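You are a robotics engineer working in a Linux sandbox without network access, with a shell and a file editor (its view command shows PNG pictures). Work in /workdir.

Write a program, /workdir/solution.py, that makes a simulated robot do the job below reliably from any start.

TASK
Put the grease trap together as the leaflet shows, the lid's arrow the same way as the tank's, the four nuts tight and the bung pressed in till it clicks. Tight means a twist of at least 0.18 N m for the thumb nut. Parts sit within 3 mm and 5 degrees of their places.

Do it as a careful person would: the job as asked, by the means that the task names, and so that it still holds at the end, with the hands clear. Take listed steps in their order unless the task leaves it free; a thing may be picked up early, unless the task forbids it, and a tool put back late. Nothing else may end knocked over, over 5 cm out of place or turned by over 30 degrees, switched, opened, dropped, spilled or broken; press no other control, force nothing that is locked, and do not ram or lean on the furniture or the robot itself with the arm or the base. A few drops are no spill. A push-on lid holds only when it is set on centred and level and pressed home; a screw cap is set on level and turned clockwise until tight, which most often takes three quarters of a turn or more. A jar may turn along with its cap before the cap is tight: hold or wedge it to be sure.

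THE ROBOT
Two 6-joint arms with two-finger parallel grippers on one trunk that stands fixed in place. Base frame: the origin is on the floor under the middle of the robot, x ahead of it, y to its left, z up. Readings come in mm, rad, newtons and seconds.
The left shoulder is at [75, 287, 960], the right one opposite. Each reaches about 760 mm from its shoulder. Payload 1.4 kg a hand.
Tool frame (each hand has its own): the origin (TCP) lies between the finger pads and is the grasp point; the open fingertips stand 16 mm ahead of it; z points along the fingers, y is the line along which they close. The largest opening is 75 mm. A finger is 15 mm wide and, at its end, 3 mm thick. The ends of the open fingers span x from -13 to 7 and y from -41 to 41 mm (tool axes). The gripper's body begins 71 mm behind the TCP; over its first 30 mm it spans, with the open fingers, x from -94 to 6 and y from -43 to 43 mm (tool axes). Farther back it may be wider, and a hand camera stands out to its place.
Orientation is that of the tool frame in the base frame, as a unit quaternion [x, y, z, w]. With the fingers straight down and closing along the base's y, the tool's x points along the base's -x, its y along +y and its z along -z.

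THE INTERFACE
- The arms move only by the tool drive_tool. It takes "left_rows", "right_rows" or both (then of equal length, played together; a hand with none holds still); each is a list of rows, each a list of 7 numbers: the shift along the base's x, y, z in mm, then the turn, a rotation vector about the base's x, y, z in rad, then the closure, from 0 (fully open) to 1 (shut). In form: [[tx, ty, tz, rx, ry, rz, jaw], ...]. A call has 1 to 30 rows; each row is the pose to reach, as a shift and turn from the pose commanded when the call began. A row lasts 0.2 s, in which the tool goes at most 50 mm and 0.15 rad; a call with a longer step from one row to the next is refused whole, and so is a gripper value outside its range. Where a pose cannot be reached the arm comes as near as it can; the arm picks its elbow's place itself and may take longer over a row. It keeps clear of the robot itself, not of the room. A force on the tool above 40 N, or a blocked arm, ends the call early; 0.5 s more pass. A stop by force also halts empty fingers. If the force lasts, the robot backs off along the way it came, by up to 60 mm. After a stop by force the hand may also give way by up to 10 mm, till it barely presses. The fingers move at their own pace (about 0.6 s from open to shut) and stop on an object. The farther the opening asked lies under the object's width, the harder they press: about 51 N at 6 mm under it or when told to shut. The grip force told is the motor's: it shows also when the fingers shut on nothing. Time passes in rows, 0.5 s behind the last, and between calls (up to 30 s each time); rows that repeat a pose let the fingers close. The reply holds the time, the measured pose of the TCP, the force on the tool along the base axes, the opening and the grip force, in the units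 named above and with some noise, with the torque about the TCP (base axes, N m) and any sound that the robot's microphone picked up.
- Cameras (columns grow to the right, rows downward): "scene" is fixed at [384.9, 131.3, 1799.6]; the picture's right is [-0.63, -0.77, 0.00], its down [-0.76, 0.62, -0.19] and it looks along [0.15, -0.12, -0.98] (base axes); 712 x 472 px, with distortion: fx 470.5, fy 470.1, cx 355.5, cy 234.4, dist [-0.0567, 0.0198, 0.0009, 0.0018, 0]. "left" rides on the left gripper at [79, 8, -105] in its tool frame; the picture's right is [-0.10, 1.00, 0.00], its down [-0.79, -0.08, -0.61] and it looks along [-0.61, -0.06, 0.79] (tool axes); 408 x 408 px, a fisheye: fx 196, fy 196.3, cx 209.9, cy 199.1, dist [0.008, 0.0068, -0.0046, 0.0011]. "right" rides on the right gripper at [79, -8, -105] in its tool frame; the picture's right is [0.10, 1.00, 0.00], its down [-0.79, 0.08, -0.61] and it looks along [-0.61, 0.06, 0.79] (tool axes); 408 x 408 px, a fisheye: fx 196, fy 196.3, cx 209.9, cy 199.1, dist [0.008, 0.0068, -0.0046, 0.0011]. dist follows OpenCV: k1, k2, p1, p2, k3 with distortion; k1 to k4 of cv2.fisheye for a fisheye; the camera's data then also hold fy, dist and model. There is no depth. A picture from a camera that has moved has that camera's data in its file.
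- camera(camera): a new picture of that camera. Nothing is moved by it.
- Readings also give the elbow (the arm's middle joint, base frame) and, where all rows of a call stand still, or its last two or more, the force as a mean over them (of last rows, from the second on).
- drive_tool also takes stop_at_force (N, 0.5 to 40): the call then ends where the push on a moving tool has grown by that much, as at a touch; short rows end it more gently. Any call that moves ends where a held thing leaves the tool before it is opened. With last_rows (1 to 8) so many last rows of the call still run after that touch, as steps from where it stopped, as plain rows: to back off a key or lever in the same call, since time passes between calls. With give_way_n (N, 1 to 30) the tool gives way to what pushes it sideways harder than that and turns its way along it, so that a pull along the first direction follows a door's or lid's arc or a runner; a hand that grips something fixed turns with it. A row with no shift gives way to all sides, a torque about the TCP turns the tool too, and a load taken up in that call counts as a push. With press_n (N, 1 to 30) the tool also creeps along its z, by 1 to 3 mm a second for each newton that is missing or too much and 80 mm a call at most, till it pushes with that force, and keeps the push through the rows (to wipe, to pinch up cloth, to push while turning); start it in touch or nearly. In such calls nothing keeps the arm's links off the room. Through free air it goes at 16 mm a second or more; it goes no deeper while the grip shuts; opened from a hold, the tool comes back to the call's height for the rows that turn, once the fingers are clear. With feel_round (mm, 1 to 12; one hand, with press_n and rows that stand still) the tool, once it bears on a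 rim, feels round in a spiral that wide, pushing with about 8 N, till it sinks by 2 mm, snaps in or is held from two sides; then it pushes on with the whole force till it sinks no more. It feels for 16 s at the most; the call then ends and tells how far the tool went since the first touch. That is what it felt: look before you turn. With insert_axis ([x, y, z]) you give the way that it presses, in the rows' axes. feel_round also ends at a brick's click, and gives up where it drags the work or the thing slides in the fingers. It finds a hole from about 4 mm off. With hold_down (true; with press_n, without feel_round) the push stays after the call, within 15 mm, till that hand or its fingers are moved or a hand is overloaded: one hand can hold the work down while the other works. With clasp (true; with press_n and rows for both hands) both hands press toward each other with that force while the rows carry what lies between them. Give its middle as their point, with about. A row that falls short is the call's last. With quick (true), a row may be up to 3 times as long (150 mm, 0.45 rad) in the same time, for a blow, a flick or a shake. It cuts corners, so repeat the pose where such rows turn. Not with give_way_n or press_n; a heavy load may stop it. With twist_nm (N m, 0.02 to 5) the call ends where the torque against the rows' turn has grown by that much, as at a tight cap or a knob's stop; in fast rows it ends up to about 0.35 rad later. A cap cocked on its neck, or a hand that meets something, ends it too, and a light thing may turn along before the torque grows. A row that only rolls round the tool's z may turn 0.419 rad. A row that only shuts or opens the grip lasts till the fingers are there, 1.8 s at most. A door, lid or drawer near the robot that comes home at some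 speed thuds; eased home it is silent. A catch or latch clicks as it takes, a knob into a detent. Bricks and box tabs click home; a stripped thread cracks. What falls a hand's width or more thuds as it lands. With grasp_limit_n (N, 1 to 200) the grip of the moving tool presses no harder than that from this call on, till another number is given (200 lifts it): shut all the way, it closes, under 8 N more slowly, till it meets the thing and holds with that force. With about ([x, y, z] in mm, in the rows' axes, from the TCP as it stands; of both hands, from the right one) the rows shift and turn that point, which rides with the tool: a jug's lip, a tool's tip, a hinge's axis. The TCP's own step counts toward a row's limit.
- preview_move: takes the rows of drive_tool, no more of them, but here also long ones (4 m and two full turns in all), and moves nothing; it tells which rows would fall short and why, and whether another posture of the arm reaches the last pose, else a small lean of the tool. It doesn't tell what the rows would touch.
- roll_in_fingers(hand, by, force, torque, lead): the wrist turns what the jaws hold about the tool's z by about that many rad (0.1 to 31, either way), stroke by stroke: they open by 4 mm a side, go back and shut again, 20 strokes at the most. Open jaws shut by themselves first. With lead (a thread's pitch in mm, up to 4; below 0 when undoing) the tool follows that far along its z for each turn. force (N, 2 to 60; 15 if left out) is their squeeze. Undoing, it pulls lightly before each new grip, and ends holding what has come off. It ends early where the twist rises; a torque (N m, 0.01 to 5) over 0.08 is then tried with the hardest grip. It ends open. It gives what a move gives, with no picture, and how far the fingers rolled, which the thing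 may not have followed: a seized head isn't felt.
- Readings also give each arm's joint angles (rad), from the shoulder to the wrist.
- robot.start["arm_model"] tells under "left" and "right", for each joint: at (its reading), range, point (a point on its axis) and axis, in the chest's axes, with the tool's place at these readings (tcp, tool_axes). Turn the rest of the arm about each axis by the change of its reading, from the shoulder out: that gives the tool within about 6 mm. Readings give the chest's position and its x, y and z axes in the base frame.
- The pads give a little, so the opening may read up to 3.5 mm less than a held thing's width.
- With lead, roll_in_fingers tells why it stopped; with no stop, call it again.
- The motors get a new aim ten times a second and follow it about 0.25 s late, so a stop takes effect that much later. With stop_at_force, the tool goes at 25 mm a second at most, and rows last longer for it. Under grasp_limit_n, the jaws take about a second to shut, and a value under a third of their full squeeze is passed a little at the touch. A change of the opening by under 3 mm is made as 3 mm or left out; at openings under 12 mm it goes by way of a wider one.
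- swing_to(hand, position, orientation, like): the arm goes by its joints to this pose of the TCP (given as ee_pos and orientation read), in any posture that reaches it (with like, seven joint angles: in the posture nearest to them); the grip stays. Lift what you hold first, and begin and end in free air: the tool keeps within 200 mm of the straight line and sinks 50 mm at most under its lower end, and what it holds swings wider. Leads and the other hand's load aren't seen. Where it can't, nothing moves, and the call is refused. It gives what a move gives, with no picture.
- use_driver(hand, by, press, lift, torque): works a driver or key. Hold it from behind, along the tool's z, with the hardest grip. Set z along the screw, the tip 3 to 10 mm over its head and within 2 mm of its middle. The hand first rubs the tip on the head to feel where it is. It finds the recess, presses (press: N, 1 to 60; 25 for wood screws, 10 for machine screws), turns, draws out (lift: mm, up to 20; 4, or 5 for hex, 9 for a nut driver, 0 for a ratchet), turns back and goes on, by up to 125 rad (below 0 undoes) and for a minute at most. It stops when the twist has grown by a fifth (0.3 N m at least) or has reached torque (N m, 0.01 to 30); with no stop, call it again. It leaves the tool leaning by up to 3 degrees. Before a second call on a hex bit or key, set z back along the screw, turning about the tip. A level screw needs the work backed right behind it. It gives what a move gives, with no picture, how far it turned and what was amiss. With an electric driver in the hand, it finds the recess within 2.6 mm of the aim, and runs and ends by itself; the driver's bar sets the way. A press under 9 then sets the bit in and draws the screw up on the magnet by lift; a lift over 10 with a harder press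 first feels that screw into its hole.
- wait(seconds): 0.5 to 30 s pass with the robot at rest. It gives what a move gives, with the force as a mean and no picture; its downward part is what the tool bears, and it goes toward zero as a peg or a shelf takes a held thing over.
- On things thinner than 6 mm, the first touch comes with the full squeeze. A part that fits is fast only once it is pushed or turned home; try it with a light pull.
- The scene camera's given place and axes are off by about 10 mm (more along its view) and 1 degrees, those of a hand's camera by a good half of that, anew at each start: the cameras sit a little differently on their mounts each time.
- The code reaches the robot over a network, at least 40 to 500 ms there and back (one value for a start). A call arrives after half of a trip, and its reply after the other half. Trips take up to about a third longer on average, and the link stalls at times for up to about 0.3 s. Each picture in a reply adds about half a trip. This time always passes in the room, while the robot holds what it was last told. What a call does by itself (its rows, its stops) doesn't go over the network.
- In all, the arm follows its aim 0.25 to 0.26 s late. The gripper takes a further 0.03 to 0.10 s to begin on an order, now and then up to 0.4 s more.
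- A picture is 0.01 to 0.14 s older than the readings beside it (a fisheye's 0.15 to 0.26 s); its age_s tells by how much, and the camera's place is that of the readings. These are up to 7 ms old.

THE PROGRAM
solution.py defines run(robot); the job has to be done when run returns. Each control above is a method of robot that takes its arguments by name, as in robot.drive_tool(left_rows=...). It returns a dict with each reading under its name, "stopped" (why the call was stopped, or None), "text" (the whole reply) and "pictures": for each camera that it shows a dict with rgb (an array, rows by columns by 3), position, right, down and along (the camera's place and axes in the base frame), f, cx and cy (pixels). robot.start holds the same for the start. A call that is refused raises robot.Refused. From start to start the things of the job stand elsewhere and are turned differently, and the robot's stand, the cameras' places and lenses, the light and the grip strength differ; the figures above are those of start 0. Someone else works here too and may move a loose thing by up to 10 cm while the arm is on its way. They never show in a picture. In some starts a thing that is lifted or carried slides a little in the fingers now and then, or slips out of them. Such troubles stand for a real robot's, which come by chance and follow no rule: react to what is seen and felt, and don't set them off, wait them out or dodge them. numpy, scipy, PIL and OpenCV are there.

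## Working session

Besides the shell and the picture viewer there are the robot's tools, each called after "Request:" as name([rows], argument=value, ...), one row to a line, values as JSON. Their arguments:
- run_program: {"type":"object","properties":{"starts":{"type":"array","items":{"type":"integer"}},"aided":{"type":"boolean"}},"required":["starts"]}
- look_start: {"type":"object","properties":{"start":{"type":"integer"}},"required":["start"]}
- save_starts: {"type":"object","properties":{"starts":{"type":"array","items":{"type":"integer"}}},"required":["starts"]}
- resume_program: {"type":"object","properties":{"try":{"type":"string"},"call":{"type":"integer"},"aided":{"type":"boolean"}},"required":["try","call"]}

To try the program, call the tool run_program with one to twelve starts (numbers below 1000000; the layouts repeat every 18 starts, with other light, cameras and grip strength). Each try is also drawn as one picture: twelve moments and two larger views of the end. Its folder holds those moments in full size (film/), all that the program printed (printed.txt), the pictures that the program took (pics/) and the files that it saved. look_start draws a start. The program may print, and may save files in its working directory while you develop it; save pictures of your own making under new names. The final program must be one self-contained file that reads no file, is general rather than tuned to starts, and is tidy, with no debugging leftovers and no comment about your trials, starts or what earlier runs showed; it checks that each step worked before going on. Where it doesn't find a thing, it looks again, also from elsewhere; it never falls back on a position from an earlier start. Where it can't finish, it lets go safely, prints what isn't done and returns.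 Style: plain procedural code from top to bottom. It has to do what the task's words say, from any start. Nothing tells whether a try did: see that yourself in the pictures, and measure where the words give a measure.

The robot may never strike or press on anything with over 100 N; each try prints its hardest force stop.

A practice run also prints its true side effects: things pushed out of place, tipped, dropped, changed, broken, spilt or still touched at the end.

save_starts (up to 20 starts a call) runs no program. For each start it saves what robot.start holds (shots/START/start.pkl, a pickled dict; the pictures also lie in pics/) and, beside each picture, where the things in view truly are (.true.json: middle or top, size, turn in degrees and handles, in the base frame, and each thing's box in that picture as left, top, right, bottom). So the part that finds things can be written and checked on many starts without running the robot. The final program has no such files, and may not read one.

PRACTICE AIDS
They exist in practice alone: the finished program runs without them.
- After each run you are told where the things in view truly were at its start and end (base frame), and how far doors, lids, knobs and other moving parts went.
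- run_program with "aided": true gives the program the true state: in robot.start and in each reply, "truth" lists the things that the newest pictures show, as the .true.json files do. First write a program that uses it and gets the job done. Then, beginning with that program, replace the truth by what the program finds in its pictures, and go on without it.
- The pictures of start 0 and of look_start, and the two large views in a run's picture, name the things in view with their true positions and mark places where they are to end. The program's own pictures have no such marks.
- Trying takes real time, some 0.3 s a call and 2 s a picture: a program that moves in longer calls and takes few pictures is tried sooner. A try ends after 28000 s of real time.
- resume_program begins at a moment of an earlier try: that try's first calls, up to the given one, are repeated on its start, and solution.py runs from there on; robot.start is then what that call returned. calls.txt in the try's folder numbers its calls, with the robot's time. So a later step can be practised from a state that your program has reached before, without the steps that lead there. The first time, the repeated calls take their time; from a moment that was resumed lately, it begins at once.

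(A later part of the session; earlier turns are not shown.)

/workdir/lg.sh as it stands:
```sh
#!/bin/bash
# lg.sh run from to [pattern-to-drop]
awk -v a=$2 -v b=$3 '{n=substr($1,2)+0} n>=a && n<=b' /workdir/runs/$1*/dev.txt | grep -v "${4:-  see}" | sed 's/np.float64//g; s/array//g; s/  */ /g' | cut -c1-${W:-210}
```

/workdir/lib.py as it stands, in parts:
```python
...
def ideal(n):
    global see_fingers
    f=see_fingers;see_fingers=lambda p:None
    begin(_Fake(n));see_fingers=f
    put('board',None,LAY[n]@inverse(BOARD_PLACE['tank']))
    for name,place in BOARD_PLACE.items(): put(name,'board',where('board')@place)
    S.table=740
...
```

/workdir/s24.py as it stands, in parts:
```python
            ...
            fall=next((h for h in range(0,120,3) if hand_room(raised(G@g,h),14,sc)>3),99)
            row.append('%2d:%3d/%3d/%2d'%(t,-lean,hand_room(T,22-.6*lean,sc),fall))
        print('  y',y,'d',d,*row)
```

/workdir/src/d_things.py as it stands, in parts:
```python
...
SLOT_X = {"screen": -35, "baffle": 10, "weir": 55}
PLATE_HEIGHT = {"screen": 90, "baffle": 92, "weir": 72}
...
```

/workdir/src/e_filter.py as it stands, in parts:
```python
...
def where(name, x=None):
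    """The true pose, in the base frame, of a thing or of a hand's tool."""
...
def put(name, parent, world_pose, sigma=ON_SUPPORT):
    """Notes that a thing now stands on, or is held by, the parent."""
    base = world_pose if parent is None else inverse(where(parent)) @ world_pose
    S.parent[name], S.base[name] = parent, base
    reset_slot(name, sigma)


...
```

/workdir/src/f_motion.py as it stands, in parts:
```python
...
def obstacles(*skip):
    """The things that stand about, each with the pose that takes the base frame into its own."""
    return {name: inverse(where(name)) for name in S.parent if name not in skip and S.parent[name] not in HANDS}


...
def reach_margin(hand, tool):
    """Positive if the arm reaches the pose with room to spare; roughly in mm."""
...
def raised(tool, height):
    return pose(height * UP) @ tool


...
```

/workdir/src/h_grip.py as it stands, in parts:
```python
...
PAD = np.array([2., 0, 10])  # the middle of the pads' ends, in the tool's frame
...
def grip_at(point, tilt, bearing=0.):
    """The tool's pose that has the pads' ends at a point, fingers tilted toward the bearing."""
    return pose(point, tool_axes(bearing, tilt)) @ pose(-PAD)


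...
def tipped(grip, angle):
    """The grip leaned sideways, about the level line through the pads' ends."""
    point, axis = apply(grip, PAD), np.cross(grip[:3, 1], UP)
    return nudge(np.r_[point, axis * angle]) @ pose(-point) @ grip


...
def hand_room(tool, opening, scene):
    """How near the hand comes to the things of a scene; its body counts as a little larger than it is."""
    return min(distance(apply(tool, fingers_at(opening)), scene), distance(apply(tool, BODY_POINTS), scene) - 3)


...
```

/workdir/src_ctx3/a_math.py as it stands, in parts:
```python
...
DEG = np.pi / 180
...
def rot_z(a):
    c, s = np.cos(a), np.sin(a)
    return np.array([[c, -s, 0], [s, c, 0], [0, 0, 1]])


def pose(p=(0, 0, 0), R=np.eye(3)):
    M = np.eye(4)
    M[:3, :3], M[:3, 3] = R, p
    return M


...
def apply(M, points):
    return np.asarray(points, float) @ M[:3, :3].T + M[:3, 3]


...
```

```bash
cd /workdir && cat > s25.py <<'EOF'
exec(open('lib.py').read())
np.set_printoptions(precision=0,suppress=True,linewidth=200)
def skew(g,lean,yaw):
    p=apply(g,PAD); return pose(p,rot_z(yaw))@pose(-p)@tipped(g,lean)
for n in (14,2,1):
  for name,gone in (('screen',()),('weir',('screen','baffle')),('baffle',('screen',))):
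    ideal(n)
    for g in gone: put(g,'tank',where('tank')@pose((SLOT_X[g],0,18)))
    W=where(name);sc=obstacles(name);G=where('tank')@pose((SLOT_X[name],0,18));H=PLATE_HEIGHT[name]
    print('start',n,name,'  cells: least yaw at lean 4 / room / fall')
    for y,d in ((-15,15),(-30,15),(-38,15),(-45,15),(-52,15)):
        row=[]
        for t in range(25,71,5):
            g=grip_at((0,y,H-d),t*DEG,90*DEG)
            for yaw in range(0,41):
                T=W@skew(g,-4*DEG,yaw*DEG)
                if min(reach_margin('left',T),reach_margin('left',raised(T,20))+3)>=0: break
            fall=next((h for h in range(0,120,3) if hand_room(raised(G@g,h),14,sc)>3),99)
            row.append('%2d:%3d/%3d/%2d'%(t,yaw,hand_room(T,22+.4*yaw,sc),fall))
        print('  y',y,'d',d,*row)
EOF
python3 s25.py
```

```text
start 14 screen   cells: least yaw at lean 4 / room / fall
  y -15 d 15 25: 40/ 20/ 0 30: 40/ 21/ 0 35: 40/ 22/ 0 40: 40/ 20/ 0 45: 40/ 18/ 0 50: 40/ 15/ 0 55: 40/ 16/ 3 60: 40/ 17/ 6 65: 40/ 17/12 70: 40/ 16/15
  y -30 d 15 25: 40/ 20/ 0 30: 40/ 21/ 0 35: 40/ 22/ 3 40: 40/ 20/ 6 45: 40/ 18/ 9 50: 40/ 13/12 55: 40/ 14/12 60: 40/ 15/15 65: 40/ 15/18 70: 40/ 12/21
  y -38 d 15 25: 40/ 20/ 9 30: 40/ 21/12 35: 40/ 22/15 40: 40/ 20/15 45: 40/ 18/18 50: 40/ 15/18 55: 40/ 16/18 60: 40/ 16/21 65: 40/ 16/21 70: 40/ 12/24
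  y -45 d 15 25: 40/ 20/24 30: 40/ 21/24 35: 40/ 22/24 40: 40/ 21/24 45: 40/ 18/24 50: 40/ 18/24 55: 40/ 16/24 60: 40/ 16/24 65: 40/ 15/24 70: 40/ 12/24
  y -52 d 15 25: 40/ 20/30 30: 40/ 21/30 35: 40/ 21/30 40: 40/ 18/30 45: 40/ 16/30 50: 40/ 15/30 55: 40/ 13/30 60: 40/ 13/30 65: 40/ 14/27 70: 40/ 12/27
start 14 weir   cells: least yaw at lean 4 / room / fall
  y -15 d 15 25: 40/ 30/ 0 30: 40/ 18/ 0 35: 40/  6/ 0 40: 40/ -6/ 6 45: 40/-12/ 9 50:  0/-19/18 55:  0/-19/21 60:  0/-27/24 65:  0/-28/30 70:  0/-30/33
  y -30 d 15 25: 40/ 28/ 9 30: 40/ 18/18 35: 40/  6/21 40: 40/ -5/24 45:  0/ -7/27 50:  0/ -8/30 55:  0/-12/30 60:  0/-12/33 65:  0/-13/36 70:  0/-15/39
  y -38 d 15 25: 40/ 22/27 30: 40/ 18/30 35: 40/  6/33 40: 40/ -3/33 45:  0/ -4/36 50:  0/ -5/36 55:  0/ -4/36 60:  0/ -4/39 65:  0/ -5/39 70:  0/ -7/42
  y -45 d 15 25: 40/ 18/42 30: 40/ 14/42 35: 40/  7/42 40: 40/  0/42 45:  0/  2/42 50:  0/  1/42 55:  0/  2/42 60:  0/ -2/42 65:  0/ -5/42 70:  0/ -5/42
  y -52 d 15 25: 40/ 15/48 30: 40/ 12/48 35: 40/  8/48 40: 40/  3/48 45:  0/  6/48 50:  0/  7/48 55:  0/  3/48 60:  0/ -2/48 65:  0/ -5/45 70:  0/ -5/45
start 14 baffle   cells: least yaw at lean 4 / room / fall
  y -15 d 15 25: 40/ 21/ 0 30:  0/ 24/ 0 35:  0/ 16/ 0 40:  0/  4/ 0 45:  0/ -5/ 0 50:  0/ -9/ 0 55:  0/-11/ 0 60:  0/-20/ 3 65:  0/-22/ 9 70:  0/-30/12
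  y -30 d 15 25: 40/ 21/ 0 30:  0/ 24/ 0 35:  0/ 16/ 3 40:  0/  6/ 3 45:  0/  2/ 9 50:  0/ -1/ 9 55:  0/ -5/12 60:  0/-11/12 65:  0/-13/18 70:  0/-15/18
  y -38 d 15 25:  0/ 28/ 9 30:  0/ 24/ 9 35:  0/ 16/12 40:  0/ 13/15 45:  0/  5/15 50:  0/  1/15 55:  0/ -1/18 60:  0/ -4/18 65:  0/ -5/21 70:  0/ -7/21
  y -45 d 15 25:  0/ 28/21 30:  0/ 24/21 35:  0/ 18/21 40:  0/ 13/21 45:  0/ 11/24 50:  0/  4/24 55:  0/  2/21 60:  0/  2/21 65:  0/  1/21 70:  0/  0/24
  y -52 d 15 25:  0/ 28/27 30:  0/ 24/27 35:  0/ 20/27 40:  0/ 17/27 45:  0/ 11/27 50:  0/ 11/27 55:  0/  9/27 60:  0/  9/27 65:  0/  8/24 70:  0/  4/27
start 2 screen   cells: least yaw at lean 4 / room / fall
  y -15 d 15 25: 40/ 20/ 0 30: 40/ 21/ 0 35: 40/ 22/ 0 40: 40/ 20/ 0 45: 40/ 18/ 0 50: 40/ 15/ 0 55: 40/ 16/ 3 60: 40/ 17/ 6 65: 40/ 17/12 70:  0/ -5/15
  y -30 d 15 25: 40/ 20/ 0 30: 40/ 21/ 0 35: 40/ 22/ 3 40: 40/ 20/ 6 45: 40/ 18/ 9 50: 40/ 13/12 55: 40/ 14/12 60: 40/ 15/15 65: 40/ 15/18 70:  0/ -5/21
  y -38 d 15 25: 40/ 20/ 9 30: 40/ 21/12 35: 40/ 22/15 40: 40/ 20/15 45: 40/ 18/18 50: 40/ 15/18 55: 40/ 16/18 60: 40/ 16/21 65:  0/ -5/21 70:  0/ -5/24
  y -45 d 15 25: 40/ 20/24 30: 40/ 21/24 35: 40/ 22/24 40: 40/ 21/24 45: 40/ 18/24 50: 40/ 18/24 55: 40/ 16/24 60: 40/ 16/24 65:  0/  1/24 70:  0/  0/24
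  y -52 d 15 25: 40/ 20/30 30: 40/ 21/30 35: 40/ 21/30 40: 40/ 18/30 45: 40/ 16/30 50: 40/ 15/30 55: 40/ 13/30 60: 40/ 13/30 65:  0/  8/27 70:  0/  6/27
start 2 weir   cells: least yaw at lean 4 / room / fall
  y -15 d 15 25: 40/ 30/ 0 30: 40/ 18/ 0 35: 40/  6/ 0 40: 40/ -6/ 6 45:  0/-10/ 9 50:  0/-19/18 55:  0/-19/21 60:  0/-27/24 65:  0/-28/30 70:  0/-30/33
  y -30 d 15 25: 40/ 28/ 9 30: 40/ 18/18 35: 40/  6/21 40:  0/ -4/24 45:  0/ -7/27 50:  0/ -8/30 55:  0/-12/30 60:  0/-12/33 65:  0/-13/36 70:  0/-15/39
  y -38 d 15 25: 40/ 22/27 30: 40/ 18/30 35: 40/  6/33 40:  0/  0/33 45:  0/ -4/36 50:  0/ -5/36 55:  0/ -4/36 60:  0/ -4/39 65:  0/ -5/39 70:  0/ -7/42
  y -45 d 15 25: 40/ 18/42 30: 40/ 14/42 35: 40/  7/42 40:  0/  0/42 45:  0/  2/42 50:  0/  1/42 55:  0/  2/42 60:  0/ -2/42 65:  0/ -5/42 70:  0/ -5/42
  y -52 d 15 25: 40/ 15/48 30: 40/ 12/48 35:  0/ 10/48 40:  0/  6/48 45:  0/  6/48 50:  0/  7/48 55:  0/  3/48 60:  0/ -2/48 65:  0/ -5/45 70:  0/ -5/45
start 2 baffle   cells: least yaw at lean 4 / room / fall
  y -15 d 15 25:  0/ 28/ 0 30:  0/ 24/ 0 35:  0/ 16/ 0 40:  0/  4/ 0 45:  0/ -5/ 0 50:  0/ -9/ 0 55:  0/-11/ 0 60:  0/-20/ 3 65:  0/-22/ 9 70:  0/-30/12
  y -30 d 15 25:  0/ 28/ 0 30:  0/ 24/ 0 35:  0/ 16/ 3 40:  0/  6/ 3 45:  0/  2/ 9 50:  0/ -1/ 9 55:  0/ -5/12 60:  0/-11/12 65:  0/-13/18 70:  0/-15/18
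  y -38 d 15 25:  0/ 28/ 9 30:  0/ 24/ 9 35:  0/ 16/12 40:  0/ 13/15 45:  0/  5/15 50:  0/  1/15 55:  0/ -1/18 60:  0/ -4/18 65:  0/ -5/21 70:  0/ -7/21
  y -45 d 15 25:  0/ 28/21 30:  0/ 24/21 35:  0/ 18/21 40:  0/ 13/21 45:  0/ 11/24 50:  0/  4/24 55:  0/  2/21 60:  0/  2/21 65:  0/  1/21 70:  0/  0/24
  y -52 d 15 25:  0/ 28/27 30:  0/ 24/27 35:  0/ 20/27 40:  0/ 17/27 45:  0/ 11/27 50:  0/ 11/27 55:  0/  9/27 60:  0/  9/27 65:  0/  8/24 70:  0/  4/27
start 1 screen   cells: least yaw at lean 4 / room / fall
  y -15 d 15 25: 40/ 20/ 0 30: 40/ 21/ 0 35: 40/ 22/ 0 40: 40/ 20/ 0 45: 40/ 18/ 0 50: 40/ 15/ 0 55:  0/ -7/ 3 60:  0/ -7/ 6 65:  0/ -6/12 70:  0/ -5/15
  y -30 d 15 25: 40/ 20/ 0 30: 40/ 21/ 0 35: 40/ 22/ 3 40: 40/ 20/ 6 45: 40/ 18/ 9 50: 40/ 13/12 55:  0/ -4/12 60:  0/ -7/15 65:  0/ -6/18 70:  0/ -5/21
  y -38 d 15 25: 40/ 20/ 9 30: 40/ 21/12 35: 40/ 22/15 40: 40/ 20/15 45: 40/ 18/18 50:  0/  3/18 55:  0/ -1/18 60:  0/ -4/21 65:  0/ -5/21 70:  0/ -5/24
  y -45 d 15 25: 40/ 20/24 30: 40/ 21/24 35: 40/ 22/24 40: 40/ 21/24 45: 40/ 18/24 50:  0/  9/24 55:  0/  2/24 60:  0/  2/24 65:  0/  1/24 70:  0/  0/24
  y -52 d 15 25: 40/ 20/30 30: 40/ 21/30 35: 40/ 21/30 40: 40/ 18/30 45: 40/ 16/30 50:  0/  9/30 55:  0/  9/30 60:  0/  9/30 65:  0/  8/27 70:  0/  6/27
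start 1 weir   cells: least yaw at lean 4 / room / fall
  y -15 d 15 25: 40/ 30/ 0 30: 40/ 18/ 0 35:  0/ -5/ 0 40:  0/ -7/ 6 45:  0/-10/ 9 50:  0/-19/18 55:  0/-19/21 60:  0/-27/24 65:  0/-28/30 70:  0/-30/33
  y -30 d 15 25: 40/ 28/ 9 30:  0/  7/18 35:  0/  2/21 40:  0/ -4/24 45:  0/ -7/27 50:  0/ -8/30 55:  0/-12/30 60:  0/-12/33 65:  0/-13/36 70:  0/-15/39
  y -38 d 15 25: 40/ 22/27 30:  0/  8/30 35:  0/  2/33 40:  0/  0/33 45:  0/ -4/36 50:  0/ -5/36 55:  0/ -4/36 60:  0/ -4/39 65:  0/ -5/39 70:  0/ -7/42
  y -45 d 15 25: 40/ 18/42 30:  0/ 14/42 35:  0/  7/42 40:  0/  0/42 45:  0/  2/42 50:  0/  1/42 55:  0/  2/42 60:  0/ -2/42 65:  0/ -5/42 70:  0/ -5/42
  y -52 d 15 25:  0/ 19/48 30:  0/ 14/48 35:  0/ 10/48 40:  0/  6/48 45:  0/  6/48 50:  0/  7/48 55:  0/  3/48 60:  0/ -2/48 65:  0/ -5/45 70:  0/ -5/45
start 1 baffle   cells: least yaw at lean 4 / room / fall
  y -15 d 15 25:  0/ 28/ 0 30:  0/ 24/ 0 35:  0/ 16/ 0 40:  0/  4/ 0 45:  0/ -5/ 0 50:  0/ -9/ 0 55:  0/-11/ 0 60:  0/-20/ 3 65:  0/-22/ 9 70:  0/-30/12
  y -30 d 15 25:  0/ 28/ 0 30:  0/ 24/ 0 35:  0/ 16/ 3 40:  0/  6/ 3 45:  0/  2/ 9 50:  0/ -1/ 9 55:  0/ -5/12 60:  0/-11/12 65:  0/-13/18 70:  0/-15/18
  y -38 d 15 25:  0/ 28/ 9 30:  0/ 24/ 9 35:  0/ 16/12 40:  0/ 13/15 45:  0/  5/15 50:  0/  1/15 55:  0/ -1/18 60:  0/ -4/18 65:  0/ -5/21 70:  0/ -7/21
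  y -45 d 15 25:  0/ 28/21 30:  0/ 24/21 35:  0/ 18/21 40:  0/ 13/21 45:  0/ 11/24 50:  0/  4/24 55:  0/  2/21 60:  0/  2/21 65:  0/  1/21 70:  0/  0/24
  y -52 d 15 25:  0/ 28/27 30:  0/ 24/27 35:  0/ 20/27 40:  0/ 17/27 45:  0/ 11/27 50:  0/ 11/27 55:  0/  9/27 60:  0/  9/27 65:  0/  8/24 70:  0/  4/27
```

```bash
cd /workdir && sed -i 's/-4\*DEG,yaw\*DEG/-4*DEG,-yaw*DEG/; s/,(.baffle.,(.screen.,)))/)/' s25.py && python3 s25.py
```

```text
start 14 screen   cells: least yaw at lean 4 / room / fall
  y -15 d 15 25: 40/ 18/ 0 30: 40/ 17/ 0 35: 40/ 14/ 0 40: 40/  2/ 0 45: 32/ -8/ 0 50: 20/-11/ 0 55: 14/-20/ 3 60:  9/-25/ 6 65:  6/-19/12 70:  3/-13/15
  y -30 d 15 25: 40/ 18/ 0 30: 40/ 17/ 0 35: 40/ 14/ 3 40: 40/  2/ 6 45: 27/ -5/ 9 50: 17/ -8/12 55: 12/-11/12 60:  8/-13/15 65:  5/-15/18 70:  2/-10/21
  y -38 d 15 25: 40/ 18/ 9 30: 40/ 17/12 35: 40/ 14/15 40: 40/  2/15 45: 25/ -4/18 50: 16/ -1/18 55: 11/ -2/18 60:  7/ -7/21 65:  4/ -7/21 70:  2/ -8/24
  y -45 d 15 25: 40/ 18/24 30: 40/ 17/24 35: 40/ 14/24 40: 40/  2/24 45: 23/ -2/24 50: 15/  0/24 55: 10/ -1/24 60:  7/  0/24 65:  4/  0/24 70:  2/ -1/24
  y -52 d 15 25: 40/ 18/30 30: 40/ 17/30 35: 40/ 14/30 40: 36/  2/30 45: 22/  0/30 50: 14/  8/30 55: 10/  3/30 60:  6/  6/30 65:  4/  6/27 70:  2/  5/27
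start 14 weir   cells: least yaw at lean 4 / room / fall
  y -15 d 15 25: 40/  8/ 0 30: 40/  0/ 0 35: 20/ -2/ 0 40:  8/ -7/ 6 45:  2/-11/ 9 50:  0/-19/18 55:  0/-19/21 60:  0/-27/24 65:  0/-28/30 70:  0/-30/33
  y -30 d 15 25: 40/  8/ 9 30: 40/  7/18 35: 14/  0/21 40:  5/ -6/24 45:  0/ -7/27 50:  0/ -8/30 55:  0/-12/30 60:  0/-12/33 65:  0/-13/36 70:  0/-15/39
  y -38 d 15 25: 40/ 11/27 30: 30/ 17/30 35: 11/  4/33 40:  3/  0/33 45:  0/ -4/36 50:  0/ -5/36 55:  0/ -4/36 60:  0/ -4/39 65:  0/ -5/39 70:  0/ -7/42
  y -45 d 15 25: 40/ 15/42 30: 24/ 10/42 35:  9/  3/42 40:  2/  0/42 45:  0/  2/42 50:  0/  1/42 55:  0/  2/42 60:  0/ -2/42 65:  0/ -5/42 70:  0/ -5/42
  y -52 d 15 25: 40/ 15/48 30: 20/ 14/48 35:  7/ 10/48 40:  1/  6/48 45:  0/  6/48 50:  0/  7/48 55:  0/  3/48 60:  0/ -2/48 65:  0/ -5/45 70:  0/ -5/45
start 2 screen   cells: least yaw at lean 4 / room / fall
  y -15 d 15 25: 40/ 18/ 0 30: 40/ 17/ 0 35: 40/ 14/ 0 40: 40/  2/ 0 45: 22/ -6/ 0 50: 13/-11/ 0 55:  8/-15/ 3 60:  4/-15/ 6 65:  1/ -9/12 70:  0/ -5/15
  y -30 d 15 25: 40/ 18/ 0 30: 40/ 17/ 0 35: 40/ 14/ 3 40: 33/  1/ 6 45: 18/  0/ 9 50: 11/ -2/12 55:  6/ -7/12 60:  3/-13/15 65:  1/ -8/18 70:  0/ -5/21
  y -38 d 15 25: 40/ 18/ 9 30: 40/ 17/12 35: 40/ 14/15 40: 29/  0/15 45: 17/  0/18 50: 10/ -1/18 55:  6/ -1/18 60:  2/ -5/21 65:  0/ -5/21 70:  0/ -5/24
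  y -45 d 15 25: 40/ 18/24 30: 40/ 17/24 35: 40/ 14/24 40: 26/  0/24 45: 15/  8/24 50:  9/  5/24 55:  5/  0/24 60:  2/  1/24 65:  0/  1/24 70:  0/  0/24
  y -52 d 15 25: 40/ 18/30 30: 40/ 17/30 35: 40/ 14/30 40: 24/  6/30 45: 14/ 10/30 50:  8/  9/30 55:  4/  7/30 60:  2/  8/30 65:  0/  8/27 70:  0/  6/27
start 2 weir   cells: least yaw at lean 4 / room / fall
  y -15 d 15 25: 40/  8/ 0 30: 32/ 15/ 0 35:  9/ -3/ 0 40:  1/ -7/ 6 45:  0/-10/ 9 50:  0/-19/18 55:  0/-19/21 60:  0/-27/24 65:  0/-28/30 70:  0/-30/33
  y -30 d 15 25: 40/  8/ 9 30: 18/  8/18 35:  5/  1/21 40:  0/ -4/24 45:  0/ -7/27 50:  0/ -8/30 55:  0/-12/30 60:  0/-12/33 65:  0/-13/36 70:  0/-15/39
  y -38 d 15 25: 40/ 11/27 30: 14/  8/30 35:  2/  2/33 40:  0/  0/33 45:  0/ -4/36 50:  0/ -5/36 55:  0/ -4/36 60:  0/ -4/39 65:  0/ -5/39 70:  0/ -7/42
  y -45 d 15 25: 40/ 15/42 30: 10/ 10/42 35:  1/  6/42 40:  0/  0/42 45:  0/  2/42 50:  0/  1/42 55:  0/  2/42 60:  0/ -2/42 65:  0/ -5/42 70:  0/ -5/42
  y -52 d 15 25: 37/ 21/48 30:  7/ 14/48 35:  0/ 10/48 40:  0/  6/48 45:  0/  6/48 50:  0/  7/48 55:  0/  3/48 60:  0/ -2/48 65:  0/ -5/45 70:  0/ -5/45
start 1 screen   cells: least yaw at lean 4 / room / fall
  y -15 d 15 25: 40/ 18/ 0 30: 40/ 17/ 0 35: 40/ 14/ 0 40: 19/  0/ 0 45:  9/  0/ 0 50:  3/-11/ 0 55:  0/ -7/ 3 60:  0/ -7/ 6 65:  0/ -6/12 70:  0/ -5/15
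  y -30 d 15 25: 40/ 18/ 0 30: 40/ 17/ 0 35: 32/ 12/ 3 40: 14/  8/ 6 45:  6/  1/ 9 50:  1/ -1/12 55:  0/ -4/12 60:  0/ -7/15 65:  0/ -6/18 70:  0/ -5/21
  y -38 d 15 25: 40/ 18/ 9 30: 40/ 17/12 35: 26/ 12/15 40: 12/ 12/15 45:  5/  9/18 50:  0/  3/18 55:  0/ -1/18 60:  0/ -4/21 65:  0/ -5/21 70:  0/ -5/24
  y -45 d 15 25: 40/ 18/24 30: 40/ 17/24 35: 22/ 12/24 40: 10/ 13/24 45:  4/ 10/24 50:  0/  9/24 55:  0/  2/24 60:  0/  2/24 65:  0/  1/24 70:  0/  0/24
  y -52 d 15 25: 40/ 18/30 30: 40/ 17/30 35: 19/ 12/30 40:  9/ 19/30 45:  3/ 15/30 50:  0/  9/30 55:  0/  9/30 60:  0/  9/30 65:  0/  8/27 70:  0/  6/27
start 1 weir   cells: least yaw at lean 4 / room / fall
  y -15 d 15 25: 40/  8/ 0 30:  5/  7/ 0 35:  0/ -5/ 0 40:  0/ -7/ 6 45:  0/-10/ 9 50:  0/-19/18 55:  0/-19/21 60:  0/-27/24 65:  0/-28/30 70:  0/-30/33
  y -30 d 15 25: 15/ 19/ 9 30:  0/  7/18 35:  0/  2/21 40:  0/ -4/24 45:  0/ -7/27 50:  0/ -8/30 55:  0/-12/30 60:  0/-12/33 65:  0/-13/36 70:  0/-15/39
  y -38 d 15 25:  8/ 19/27 30:  0/  8/30 35:  0/  2/33 40:  0/  0/33 45:  0/ -4/36 50:  0/ -5/36 55:  0/ -4/36 60:  0/ -4/39 65:  0/ -5/39 70:  0/ -7/42
  y -45 d 15 25:  3/ 19/42 30:  0/ 14/42 35:  0/  7/42 40:  0/  0/42 45:  0/  2/42 50:  0/  1/42 55:  0/  2/42 60:  0/ -2/42 65:  0/ -5/42 70:  0/ -5/42
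  y -52 d 15 25:  0/ 19/48 30:  0/ 14/48 35:  0/ 10/48 40:  0/  6/48 45:  0/  6/48 50:  0/  7/48 55:  0/  3/48 60:  0/ -2/48 65:  0/ -5/45 70:  0/ -5/45
```

```bash
cd /workdir && ./lg.sh 028_start6 0 400 | head -150
```

```text
[0] == done finding the kit t=0 real=3
[0] far 0 656.90
[5] crept 2.02
[18] closed in [ 0.2 -0.7 1.5 0.2 -0. -0. ]
[19] stud F [ 2.1 -0.7 -0.1] T [-4. -8. 0.] open 5.20 grip 50.00 lag [ 2.2 -16. -13.5 14.8 -6.7 1. ]
[21] drag 6.50 [-2.6 -1.6 -0. ] 0.71 [-68.9 -15.5 0. ] [ 2.2 41.5 0.4] tilt [0.1 0. ] [[584.0, -67.0, 818.0], -95.0, 0] F [11.3 0. 0.6] T [-14. -5. -7.] open 5.20 grip 49.80 lag [ 33.5 -6.3 10.9 113.8 -44.1 22.
[23] drag 8.00 [-2.2 -0.3 -0. ] 1.13 [-68.8 -12.7 0. ] [ 1.6 40.7 0.6] tilt [-0.1 0.1] [[583.0, -67.0, 818.0], -95.0, 0] F [3.3 5.2 0.1] T [-35. -19. -3.] open 5.20 grip 50.20 lag [ 41.6 16.9 0.1 146.7 -60.8 21
[25] drag 8.00 [-5.1 -1.3 -0. ] 4.80 [-67.5 -13.4 0. ] [ 1. 38.7 0.7] tilt [-0.1 0.1] [[581.0, -66.0, 818.0], -93.0, 0] F [11.9 0.8 0.5] T [-17. -18. 1.] open 5.20 grip 50.10 lag [ 42.9 -10.4 34.6 163.8 -103.6 
[27] drag 8.00 [-8.6 -1.4 0. ] 8.38 [-62.8 -12.7 0. ] [-0.7 35.6 0.8] tilt [ 0.1 -0. ] [[577.0, -65.0, 818.0], -91.0, 0] F [11.1 -1.3 1.3] T [ 0. -2. 0.] open 5.20 grip 50.00 lag [ 39. -2.4 23.4 148.1 -84. 30.4
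[29] drag 8.00 [-10.5 -2.8 -0. ] 10.50 [-54.5 -11.1 0. ] [-2.1 30.4 0.9] tilt [0. 0.] [[572.0, -64.0, 818.0], -88.0, 0] F [10.6 0.2 0. ] T [ 4. -13. -9.] open 5.60 grip 49.90 lag [ 37.7 -6.8 33.5 123.6 -78.3 34
[31] drag 8.00 [-10.8 -2.6 0. ] 10.27 [-44.3 -8.9 0. ] [-3.7 25.7 1.1] tilt [ 0.1 -0. ] [[567.0, -62.0, 818.0], -85.0, 0] F [12.3 -0.8 1.5] T [12. 10. -7.] open 5.60 grip 49.80 lag [ 36.2 -1.1 23.3 130.8 -82.3 
[33] drag 8.00 [-9.8 -2.7 0. ] 9.71 [-34.3 -6.6 0. ] [-5. 21. 1.2] tilt [ 0.2 -0. ] [[562.0, -60.0, 818.0], -82.0, 0] F [12.8 -1.9 1.6] T [19. 8. -6.] open 5.60 grip 50.10 lag [ 35.7 -0.6 21.3 134.5 -83.7 31.6]
[35] drag 8.00 [-11.1 -3.3 -0. ] 10.40 [-24.9 -3.7 0. ] [-6.2 15.4 1. ] tilt [0.2 0.1] [[556.0, -59.0, 818.0], -79.0, 0] F [13.1 -1.9 1.1] T [17. 11. -6.] open 5.60 grip 50.20 lag [ 32.6 -1.6 23. 149.9 -77.2 28
[37] drag 8.00 [-9.2 -3. -0. ] 8.33 [-14.9 -0.4 0. ] [-7.4 11. 1. ] tilt [0.2 0.1] [[552.0, -57.0, 818.0], -76.0, 0] F [ 9.7 -1.5 0.9] T [ -6. -20. -2.] open 5.60 grip 50.20 lag [ 27.8 -5.6 33.2 166. -69.7 18.6
[39] drag 9.50 [-0.3 0.9 -0. ] -0.24 [-6.7 2.6 0. ] [-7.9 11.1 0.9] tilt [0.2 0.3] [[552.0, -57.0, 818.0], -76.0, 0] F [12.7 -5.5 -0.3] T [ 9. 11. -9.] open 5.20 grip 49.90 lag [ 17.7 -6.3 36.6 228.3 -32.4 8.6]
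[41] drag 11.00 [-1. -0.3 0. ] 0.06 [-7. 2.3 0. ] [-7.4 10.9 1. ] tilt [0.2 0.3] [[551.0, -57.0, 818.0], -76.0, 0] F [ 7.5 -1.8 0. ] T [ -5. -32. -3.] open 5.20 grip 50.10 lag [ 17.4 9.9 16.6 260.1 -62.4 8.8]
[43] drag 12.50 [-0.7 0.1 -0. ] 0.42 [-6.8 2.7 0. ] [-7.3 10.4 0.6] tilt [0.2 0.3] [[551.0, -57.0, 818.0], -76.0, 0] F [14.1 -6.9 0.6] T [16. -1. 0.] open 5.20 grip 49.80 lag [ 16.5 -4.5 53.1 295.7 -60.9 3.7]
[45] drag 14.00 [-2. -0.3 -0. ] 1.09 [-6.4 2.7 0. ] [-7.4 9.3 0.7] tilt [0.1 0.4] [[550.0, -57.0, 818.0], -76.0, 0] F [13.6 -6.1 -0.3] T [ -4. -35. -5.] open 5.20 grip 49.70 lag [ 14.8 -4.9 60.4 331.2 -61.5 -2.
[48] far 0 584.07
[48] == done bringing the tank within reach t=62 real=42
[48] plan screen 28.61 right 0.00 [ 0. 0. 62.] 35.00 leave reach/room [62, 26] 16.60
[58] truth screen [300. -40.8 0. ] yaw -19.00 tilt 0 | belief [301.1 -42.5 0.6] yaw -19.1 tilt 0.4
[67] closed in [-0.5 0. -0.3 0.1 -0.2 0.1]
[68] shut F [-3.1 0.7 1.4] T [2. 5. 2.] open 2.40 grip 49.80 lag [-3.8 13.2 -4.3 -6.4 1.6 -5.9]
[69] lifted F [ 4.6 -0.5 -2.1] T [-3. -6. -3.] open 2.40 grip 49.90 lag [ 1.3 -22.4 6.8 2.5 -0.6 -3. ]
[70] load screen (132, (0.83), (35.4), ([-0.1, -0.1, 0. , -0.1, -0. , 0. ])) (130, (0.82), (34.7), ([-0.1, -0.3, -0.4, -0.7, -0.1, 0. ]))
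[70] truth screen [295.9 -53.2 25. ] yaw -19.00 tilt 1 | belief [297.3 -55.1 25. ] yaw -19.1 tilt 1.6
[70] == took screen t=99 real=59
[73] load screen (129, (0.72), (22.2), ([-0.3, 0. , -0.2, 0.1, 0.1, -0.2])) (128, (0.79), (26.1), ([-0.4, 3.1, 0.4, 0.4, 0.3, -0.3]))
[73] SLID
[73] truth screen [-37.8 -7.1 142. ] yaw 0.00 tilt 5 | belief [-37.8 -5.3 143.3] yaw -0.1 tilt 5.2
[75] load screen (129, (0.82), (25.9), ([-0.1, -1.5, -0.9, -0.5, 0.1, -0.1])) (130, (0.82), (31.3), ([-0.1, -2.2, -1.4, -1.3, 0.1, -0.1]))
[75] SLID
[75] truth screen [-37.1 -8.3 122. ] yaw 0.00 tilt 5 | belief [-36.1 -7. 121.2] yaw 0.1 tilt 3.9
[80] load screen (130, (0.74), (24.6), ([-0.1, 0.2, -0.4, -0.4, 0.1, -0.1])) (128, (0.82), (28.5), ([-0.2, 4. , 0.5, 0.7, 0.1, -0.2]))
[80] SLID
[80] truth screen [-34.9 -3.7 126. ] yaw 0.00 tilt 7 | belief [-34.9 1.5 126.6] yaw -0.3 tilt 6.4
[84] load screen (128, (0.82), (30.0), ([-0.1, -0.9, -1. , -0.7, -0. , -0. ])) (129, (0.81), (31.2), ([-0.1, -1.4, -1.6, -1.5, 0. , -0.1]))
[84] truth screen [-36.4 -5.4 127. ] yaw 0.00 tilt 7 | belief [-35.4 -0.9 127.2] yaw -0.2 tilt 6.2
[86] load screen (82, (0.8), (19.1), ([-0.1, 0.2, -0.1, 0.4, -0.1, -0.1])) (80, (0.81), (19.1), ([-0. , -1.3, -0.9, -0.2, -0.1, -0.1]))
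[86] truth screen [-35.2 -0.5 85. ] yaw 0.00 tilt 2 | belief [-34.8 3.3 84.6] yaw -0.5 tilt 0.9
[86] in slot 66 4.02 0.57 F [0. 0.8 0.7] T [-2. 0. -2.] open 2.40 grip 50.10 lag [ -4.1 13.3 5.8 12.3 -10. -3.7]
[86] TROUBLE screen the screen does not slide into its slot
[86] == trouble screen t=123 real=74
[90] load screen (128, (0.83), (30.8), ([-0.1, -0.9, -1.1, -0.8, 0. , -0. ])) (127, (0.83), (32.9), ([-0.1, -1.4, -1.9, -1.9, 0. , -0. ]))
[90] SLID
[90] truth screen [-34.2 -9. 138. ] yaw 1.00 tilt 6 | belief [-33.7 -4.5 136.1] yaw 0.3 tilt 2.9
[92] load screen (127, (0.83), (31.4), ([-0.1, 0.1, -0.3, -0.2, 0. , -0.1])) (128, (0.82), (31.2), ([-0.1, 0.2, -0.8, -0.5, 0. , -0.1]))
[92] truth screen [-33.9 -8. 119. ] yaw 1.00 tilt 7 | belief [-34.1 -3.7 117.4] yaw 0.3 tilt 4.8
[95] load screen (129, (0.82), (31.5), ([-0. , -0.1, -0.5, -0.5, -0. , -0. ])) (128, (0.82), (31.5), ([-0. , -0.2, -0.8, -1. , -0. , -0. ]))
[95] truth screen [-35.6 -6.6 128. ] yaw 0.00 tilt 9 | belief [-35.2 -1.6 127.1] yaw 0.1 tilt 6.0
[97] load screen (80, (0.83), (20.2), ([ 0. , 0.1, 0.2, 0.5, -0.1, -0.1])) (82, (0.83), (20.6), ([ 0.1, -1.2, 0.2, 0.6, -0.1, -0.1]))
[97] truth screen [-35.4 -1.5 87. ] yaw 0.00 tilt 3 | belief [-34.4 2.9 85.3] yaw -0.4 tilt 0.6
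[97] in slot 66 3.37 1.33 F [0.9 0.7 0.6] T [-5. -2. 1.] open 2.40 grip 50.10 lag [-3. 12. 15.3 -0.8 -9.4 -1.8]
[99] load screen (46, (0.82), (10.5), ([-0.2, -0.4, 1.8, 1.1, -0.1, -0.1])) (45, (0.83), (10.9), ([-0.1, -1.3, 2.5, 1.3, -0. , -0.1]))
[99] truth screen [-36.1 -0.3 63. ] yaw 0.00 tilt 3 | belief [-35.9 4.9 60.5] yaw 0.0 tilt 1.4
[99] in slot 30 6.07 12.54 F [ 0.9 -0.2 5.2] T [-16. 40. -5.] open 2.40 grip 50.00 lag [ 3.4 28.7 25.7 -12. -9.4 -5.1]
[99] TROUBLE screen the screen does not slide into its slot
[99] == trouble screen t=142 real=88
[103] load screen (129, (0.81), (29.2), ([-0.1, -1.1, -0.4, -1.2, 0. , -0. ])) (129, (0.82), (31.3), ([-0.1, -1.7, -0.9, -2.3, -0. , -0. ]))
[103] SLID
[103] truth screen [-34.7 -6.8 140. ] yaw 0.00 tilt 6 | belief [-34.2 -1.4 138. ] yaw 0.2 tilt 2.7
[105] load screen (123, (0.8), (27.1), ([-0.1, 0. , -0.1, -0.1, -0. , -0. ])) (119, (0.81), (26.4), ([ 0. , -0.9, -0.6, -0.7, -0.1, -0. ]))
[105] truth screen [-34.4 -10. 120. ] yaw 0.00 tilt 8 | belief [-33.7 -4.3 117.7] yaw 0.1 tilt 4.8
[110] load screen (128, (0.82), (24.8), ([-0.1, 1.5, 0.2, -0.5, 0. , -0.1])) (127, (0.82), (31.1), ([-0.1, 2. , 0.2, -0.4, 0. , -0.1]))
[110] SLID
[110] truth screen [-34.7 -6.8 128. ] yaw 0.00 tilt 9 | belief [-33.7 1.1 126.6] yaw -0.1 tilt 5.5
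[114] load screen (129, (0.82), (26.3), ([-0. , -1.5, -1.6, -1.1, -0. , 0. ])) (129, (0.82), (31.1), ([-0. , -2.2, -1.8, -1.6, 0. , 0. ]))
[114] SLID
[114] truth screen [-36.4 -9.5 128. ] yaw 0.00 tilt 10 | belief [-35.8 -1.9 124.2] yaw 0.0 tilt 4.2
[119] load screen (129, (0.81), (29.8), ([ 0. , -0.1, -0.2, -0.3, -0.1, 0. ])) (130, (0.8), (29.7), ([-0. , -0.3, -0.4, -0.6, -0.1, 0.1]))
[119] truth screen [-36.9 -7.3 132. ] yaw 0.00 tilt 12 | belief [-36.3 0.4 128.3] yaw -0.1 tilt 6.0
[123] load screen (84, (0.84), (21.3), ([-0.1, -0. , -0.4, -0.2, 0. , -0.1])) (85, (0.83), (21.3), ([-0.1, -1.4, -0.6, -0.7, 0. , -0. ]))
[123] truth screen [-35.7 -2.4 91. ] yaw 0.00 tilt 7 | belief [-35.2 4. 87.6] yaw -0.2 tilt 1.2
[123] in slot 66 4.93 3.65 F [-1. 0.5 2.7] T [-6. 7. -2.] open 2.40 grip 50.20 lag [-4. 17.8 8.1 11.1 -9.1 -0.1]
[123] TROUBLE screen the screen does not slide into its slot
[123] == trouble screen t=171 real=106
[127] load screen (129, (0.82), (30.9), ([-0.1, -0.1, -0.9, -0.7, 0. , 0. ])) (129, (0.81), (30.6), ([-0.1, -0.2, -1.5, -1.4, -0. , -0. ]))
[127] truth screen [-32.7 -11.4 143. ] yaw 0.00 tilt 10 | belief [-33.1 -4.4 139.6] yaw 0.1 tilt 4.6
[129] load screen (130, (0.79), (27.6), ([ 0. , -0.3, -0.1, -0.1, -0. , 0. ])) (130, (0.82), (30.8), ([-0. , -0.5, -4.8, -1.1, -0. , 0. ]))
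[129] SLID
[129] truth screen [-33. -12.4 126. ] yaw 0.00 tilt 11 | belief [-32.4 -4. 117.5] yaw 0.0 tilt 4.2
[133] load screen (130, (0.8), (27.9), ([ 0. , -0.8, -0.5, -0.3, -0.1, 0.1])) (129, (0.83), (32.8), ([ 0. , 0.1, 3.4, -0.1, -0.1, 0.1]))
[133] SLID
[133] truth screen [-36.4 -9.5 136. ] yaw 0.00 tilt 12 | belief [-35.7 -1.5 131.4] yaw -0.2 tilt 5.7
[138] load screen (130, (0.83), (32.4), ([-0. , -0.1, -0.5, -0.5, -0. , 0. ])) (130, (0.82), (32.5), ([ 0. , -0.5, -0.7, -1.1, -0.1, 0. ]))
[138] truth screen [-35.4 -9.7 126. ] yaw 0.00 tilt 12 | belief [-35.3 -1.4 122. ] yaw 0.2 tilt 5.2
[142] load screen (130, (0.82), (30.9), ([-0.1, 0.1, -0.2, -0.3, -0. , 0. ])) (130, (0.82), (31.1), ([-0. , -0.1, -0.3, -0.6, -0. , 0. ]))
[142] truth screen [-34.2 -9. 132. ] yaw 0.00 tilt 13 | belief [-34.4 -0.8 127.7] yaw -0.2 tilt 5.9
[144] load screen (87, (0.83), (21.8), ([-0.1, -0.2, -0.8, -0.8, 0. , -0.1])) (87, (0.84), (22.1), ([-0.1, -2.4, -2.2, -2.2, 0. , -0. ]))
[144] truth screen [-34.9 -3.7 94. ] yaw 0.00 tilt 8 | belief [-35. 4.1 89.2] yaw -0.5 tilt 1.3
[144] in slot 66 5.03 5.24 F [-0.2 -0.3 1.1] T [-1. 4. 1.] open 2.40 grip 50.50 lag [ -3.9 19.6 9.5 7.8 -10.7 -4.5]
[144] TROUBLE screen the screen does not slide into its slot
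[144] == trouble screen t=197 real=122
[148] load screen (130, (0.83), (32.6), ([-0. , -0. , -0.4, -0.4, -0. , 0. ])) (130, (0.83), (32.6), ([-0. , -0.2, -0.4, -0.6, -0. , 0. ]))
[148] truth screen [-36.1 -12.6 143. ] yaw 0.00 tilt 12 | belief [-36. -4. 138.8] yaw -0.1 tilt 4.9
[150] load screen (130, (0.82), (31.4), ([ 0. , -0.2, -0.1, -0.3, -0. , -0. ])) (130, (0.82), (31.8), ([ 0. , -0.5, -0. , -0.6, -0.1, -0. ]))
[150] truth screen [-36.9 -11.4 131. ] yaw 0.00 tilt 12 | belief [-36.2 -3.5 126.1] yaw 0.1 tilt 5.7
[154] load screen (130, (0.81), (30.6), ([-0. , -0. , -0.5, -0.5, -0.1, 0. ])) (130, (0.81), (30.8), ([-0.1, -0. , -0.7, -0.7, -0.1, 0. ]))
[154] truth screen [-35.2 -8.8 130. ] yaw 0.00 tilt 13 | belief [-34.6 -1.1 125.6] yaw -0.0 tilt 6.0
[156] load screen (87, (0.84), (21.9), ([-0.1, -0.2, -0.8, -0.8, -0. , -0.1])) (88, (0.83), (22.2), ([-0.1, -1.2, -0.1, -0.1, 0.1, -0.1]))
[156] truth screen [-34.9 -3.7 94. ] yaw 0.00 tilt 8 | belief [-35.1 4.2 89.3] yaw -0.4 tilt 1.3
[156] in slot 66 5.16 5.31 F [0.6 0.7 2.5] T [-7. 5. -4.] open 2.40 grip 50.10 lag [-3.2 19.8 11. 9.1 -9.2 -1.4]
[156] TROUBLE screen the screen does not slide into its slot
[156] == trouble screen t=213 real=134
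[162] == done clearing the hands t=231 real=141
[162] end real=141
```

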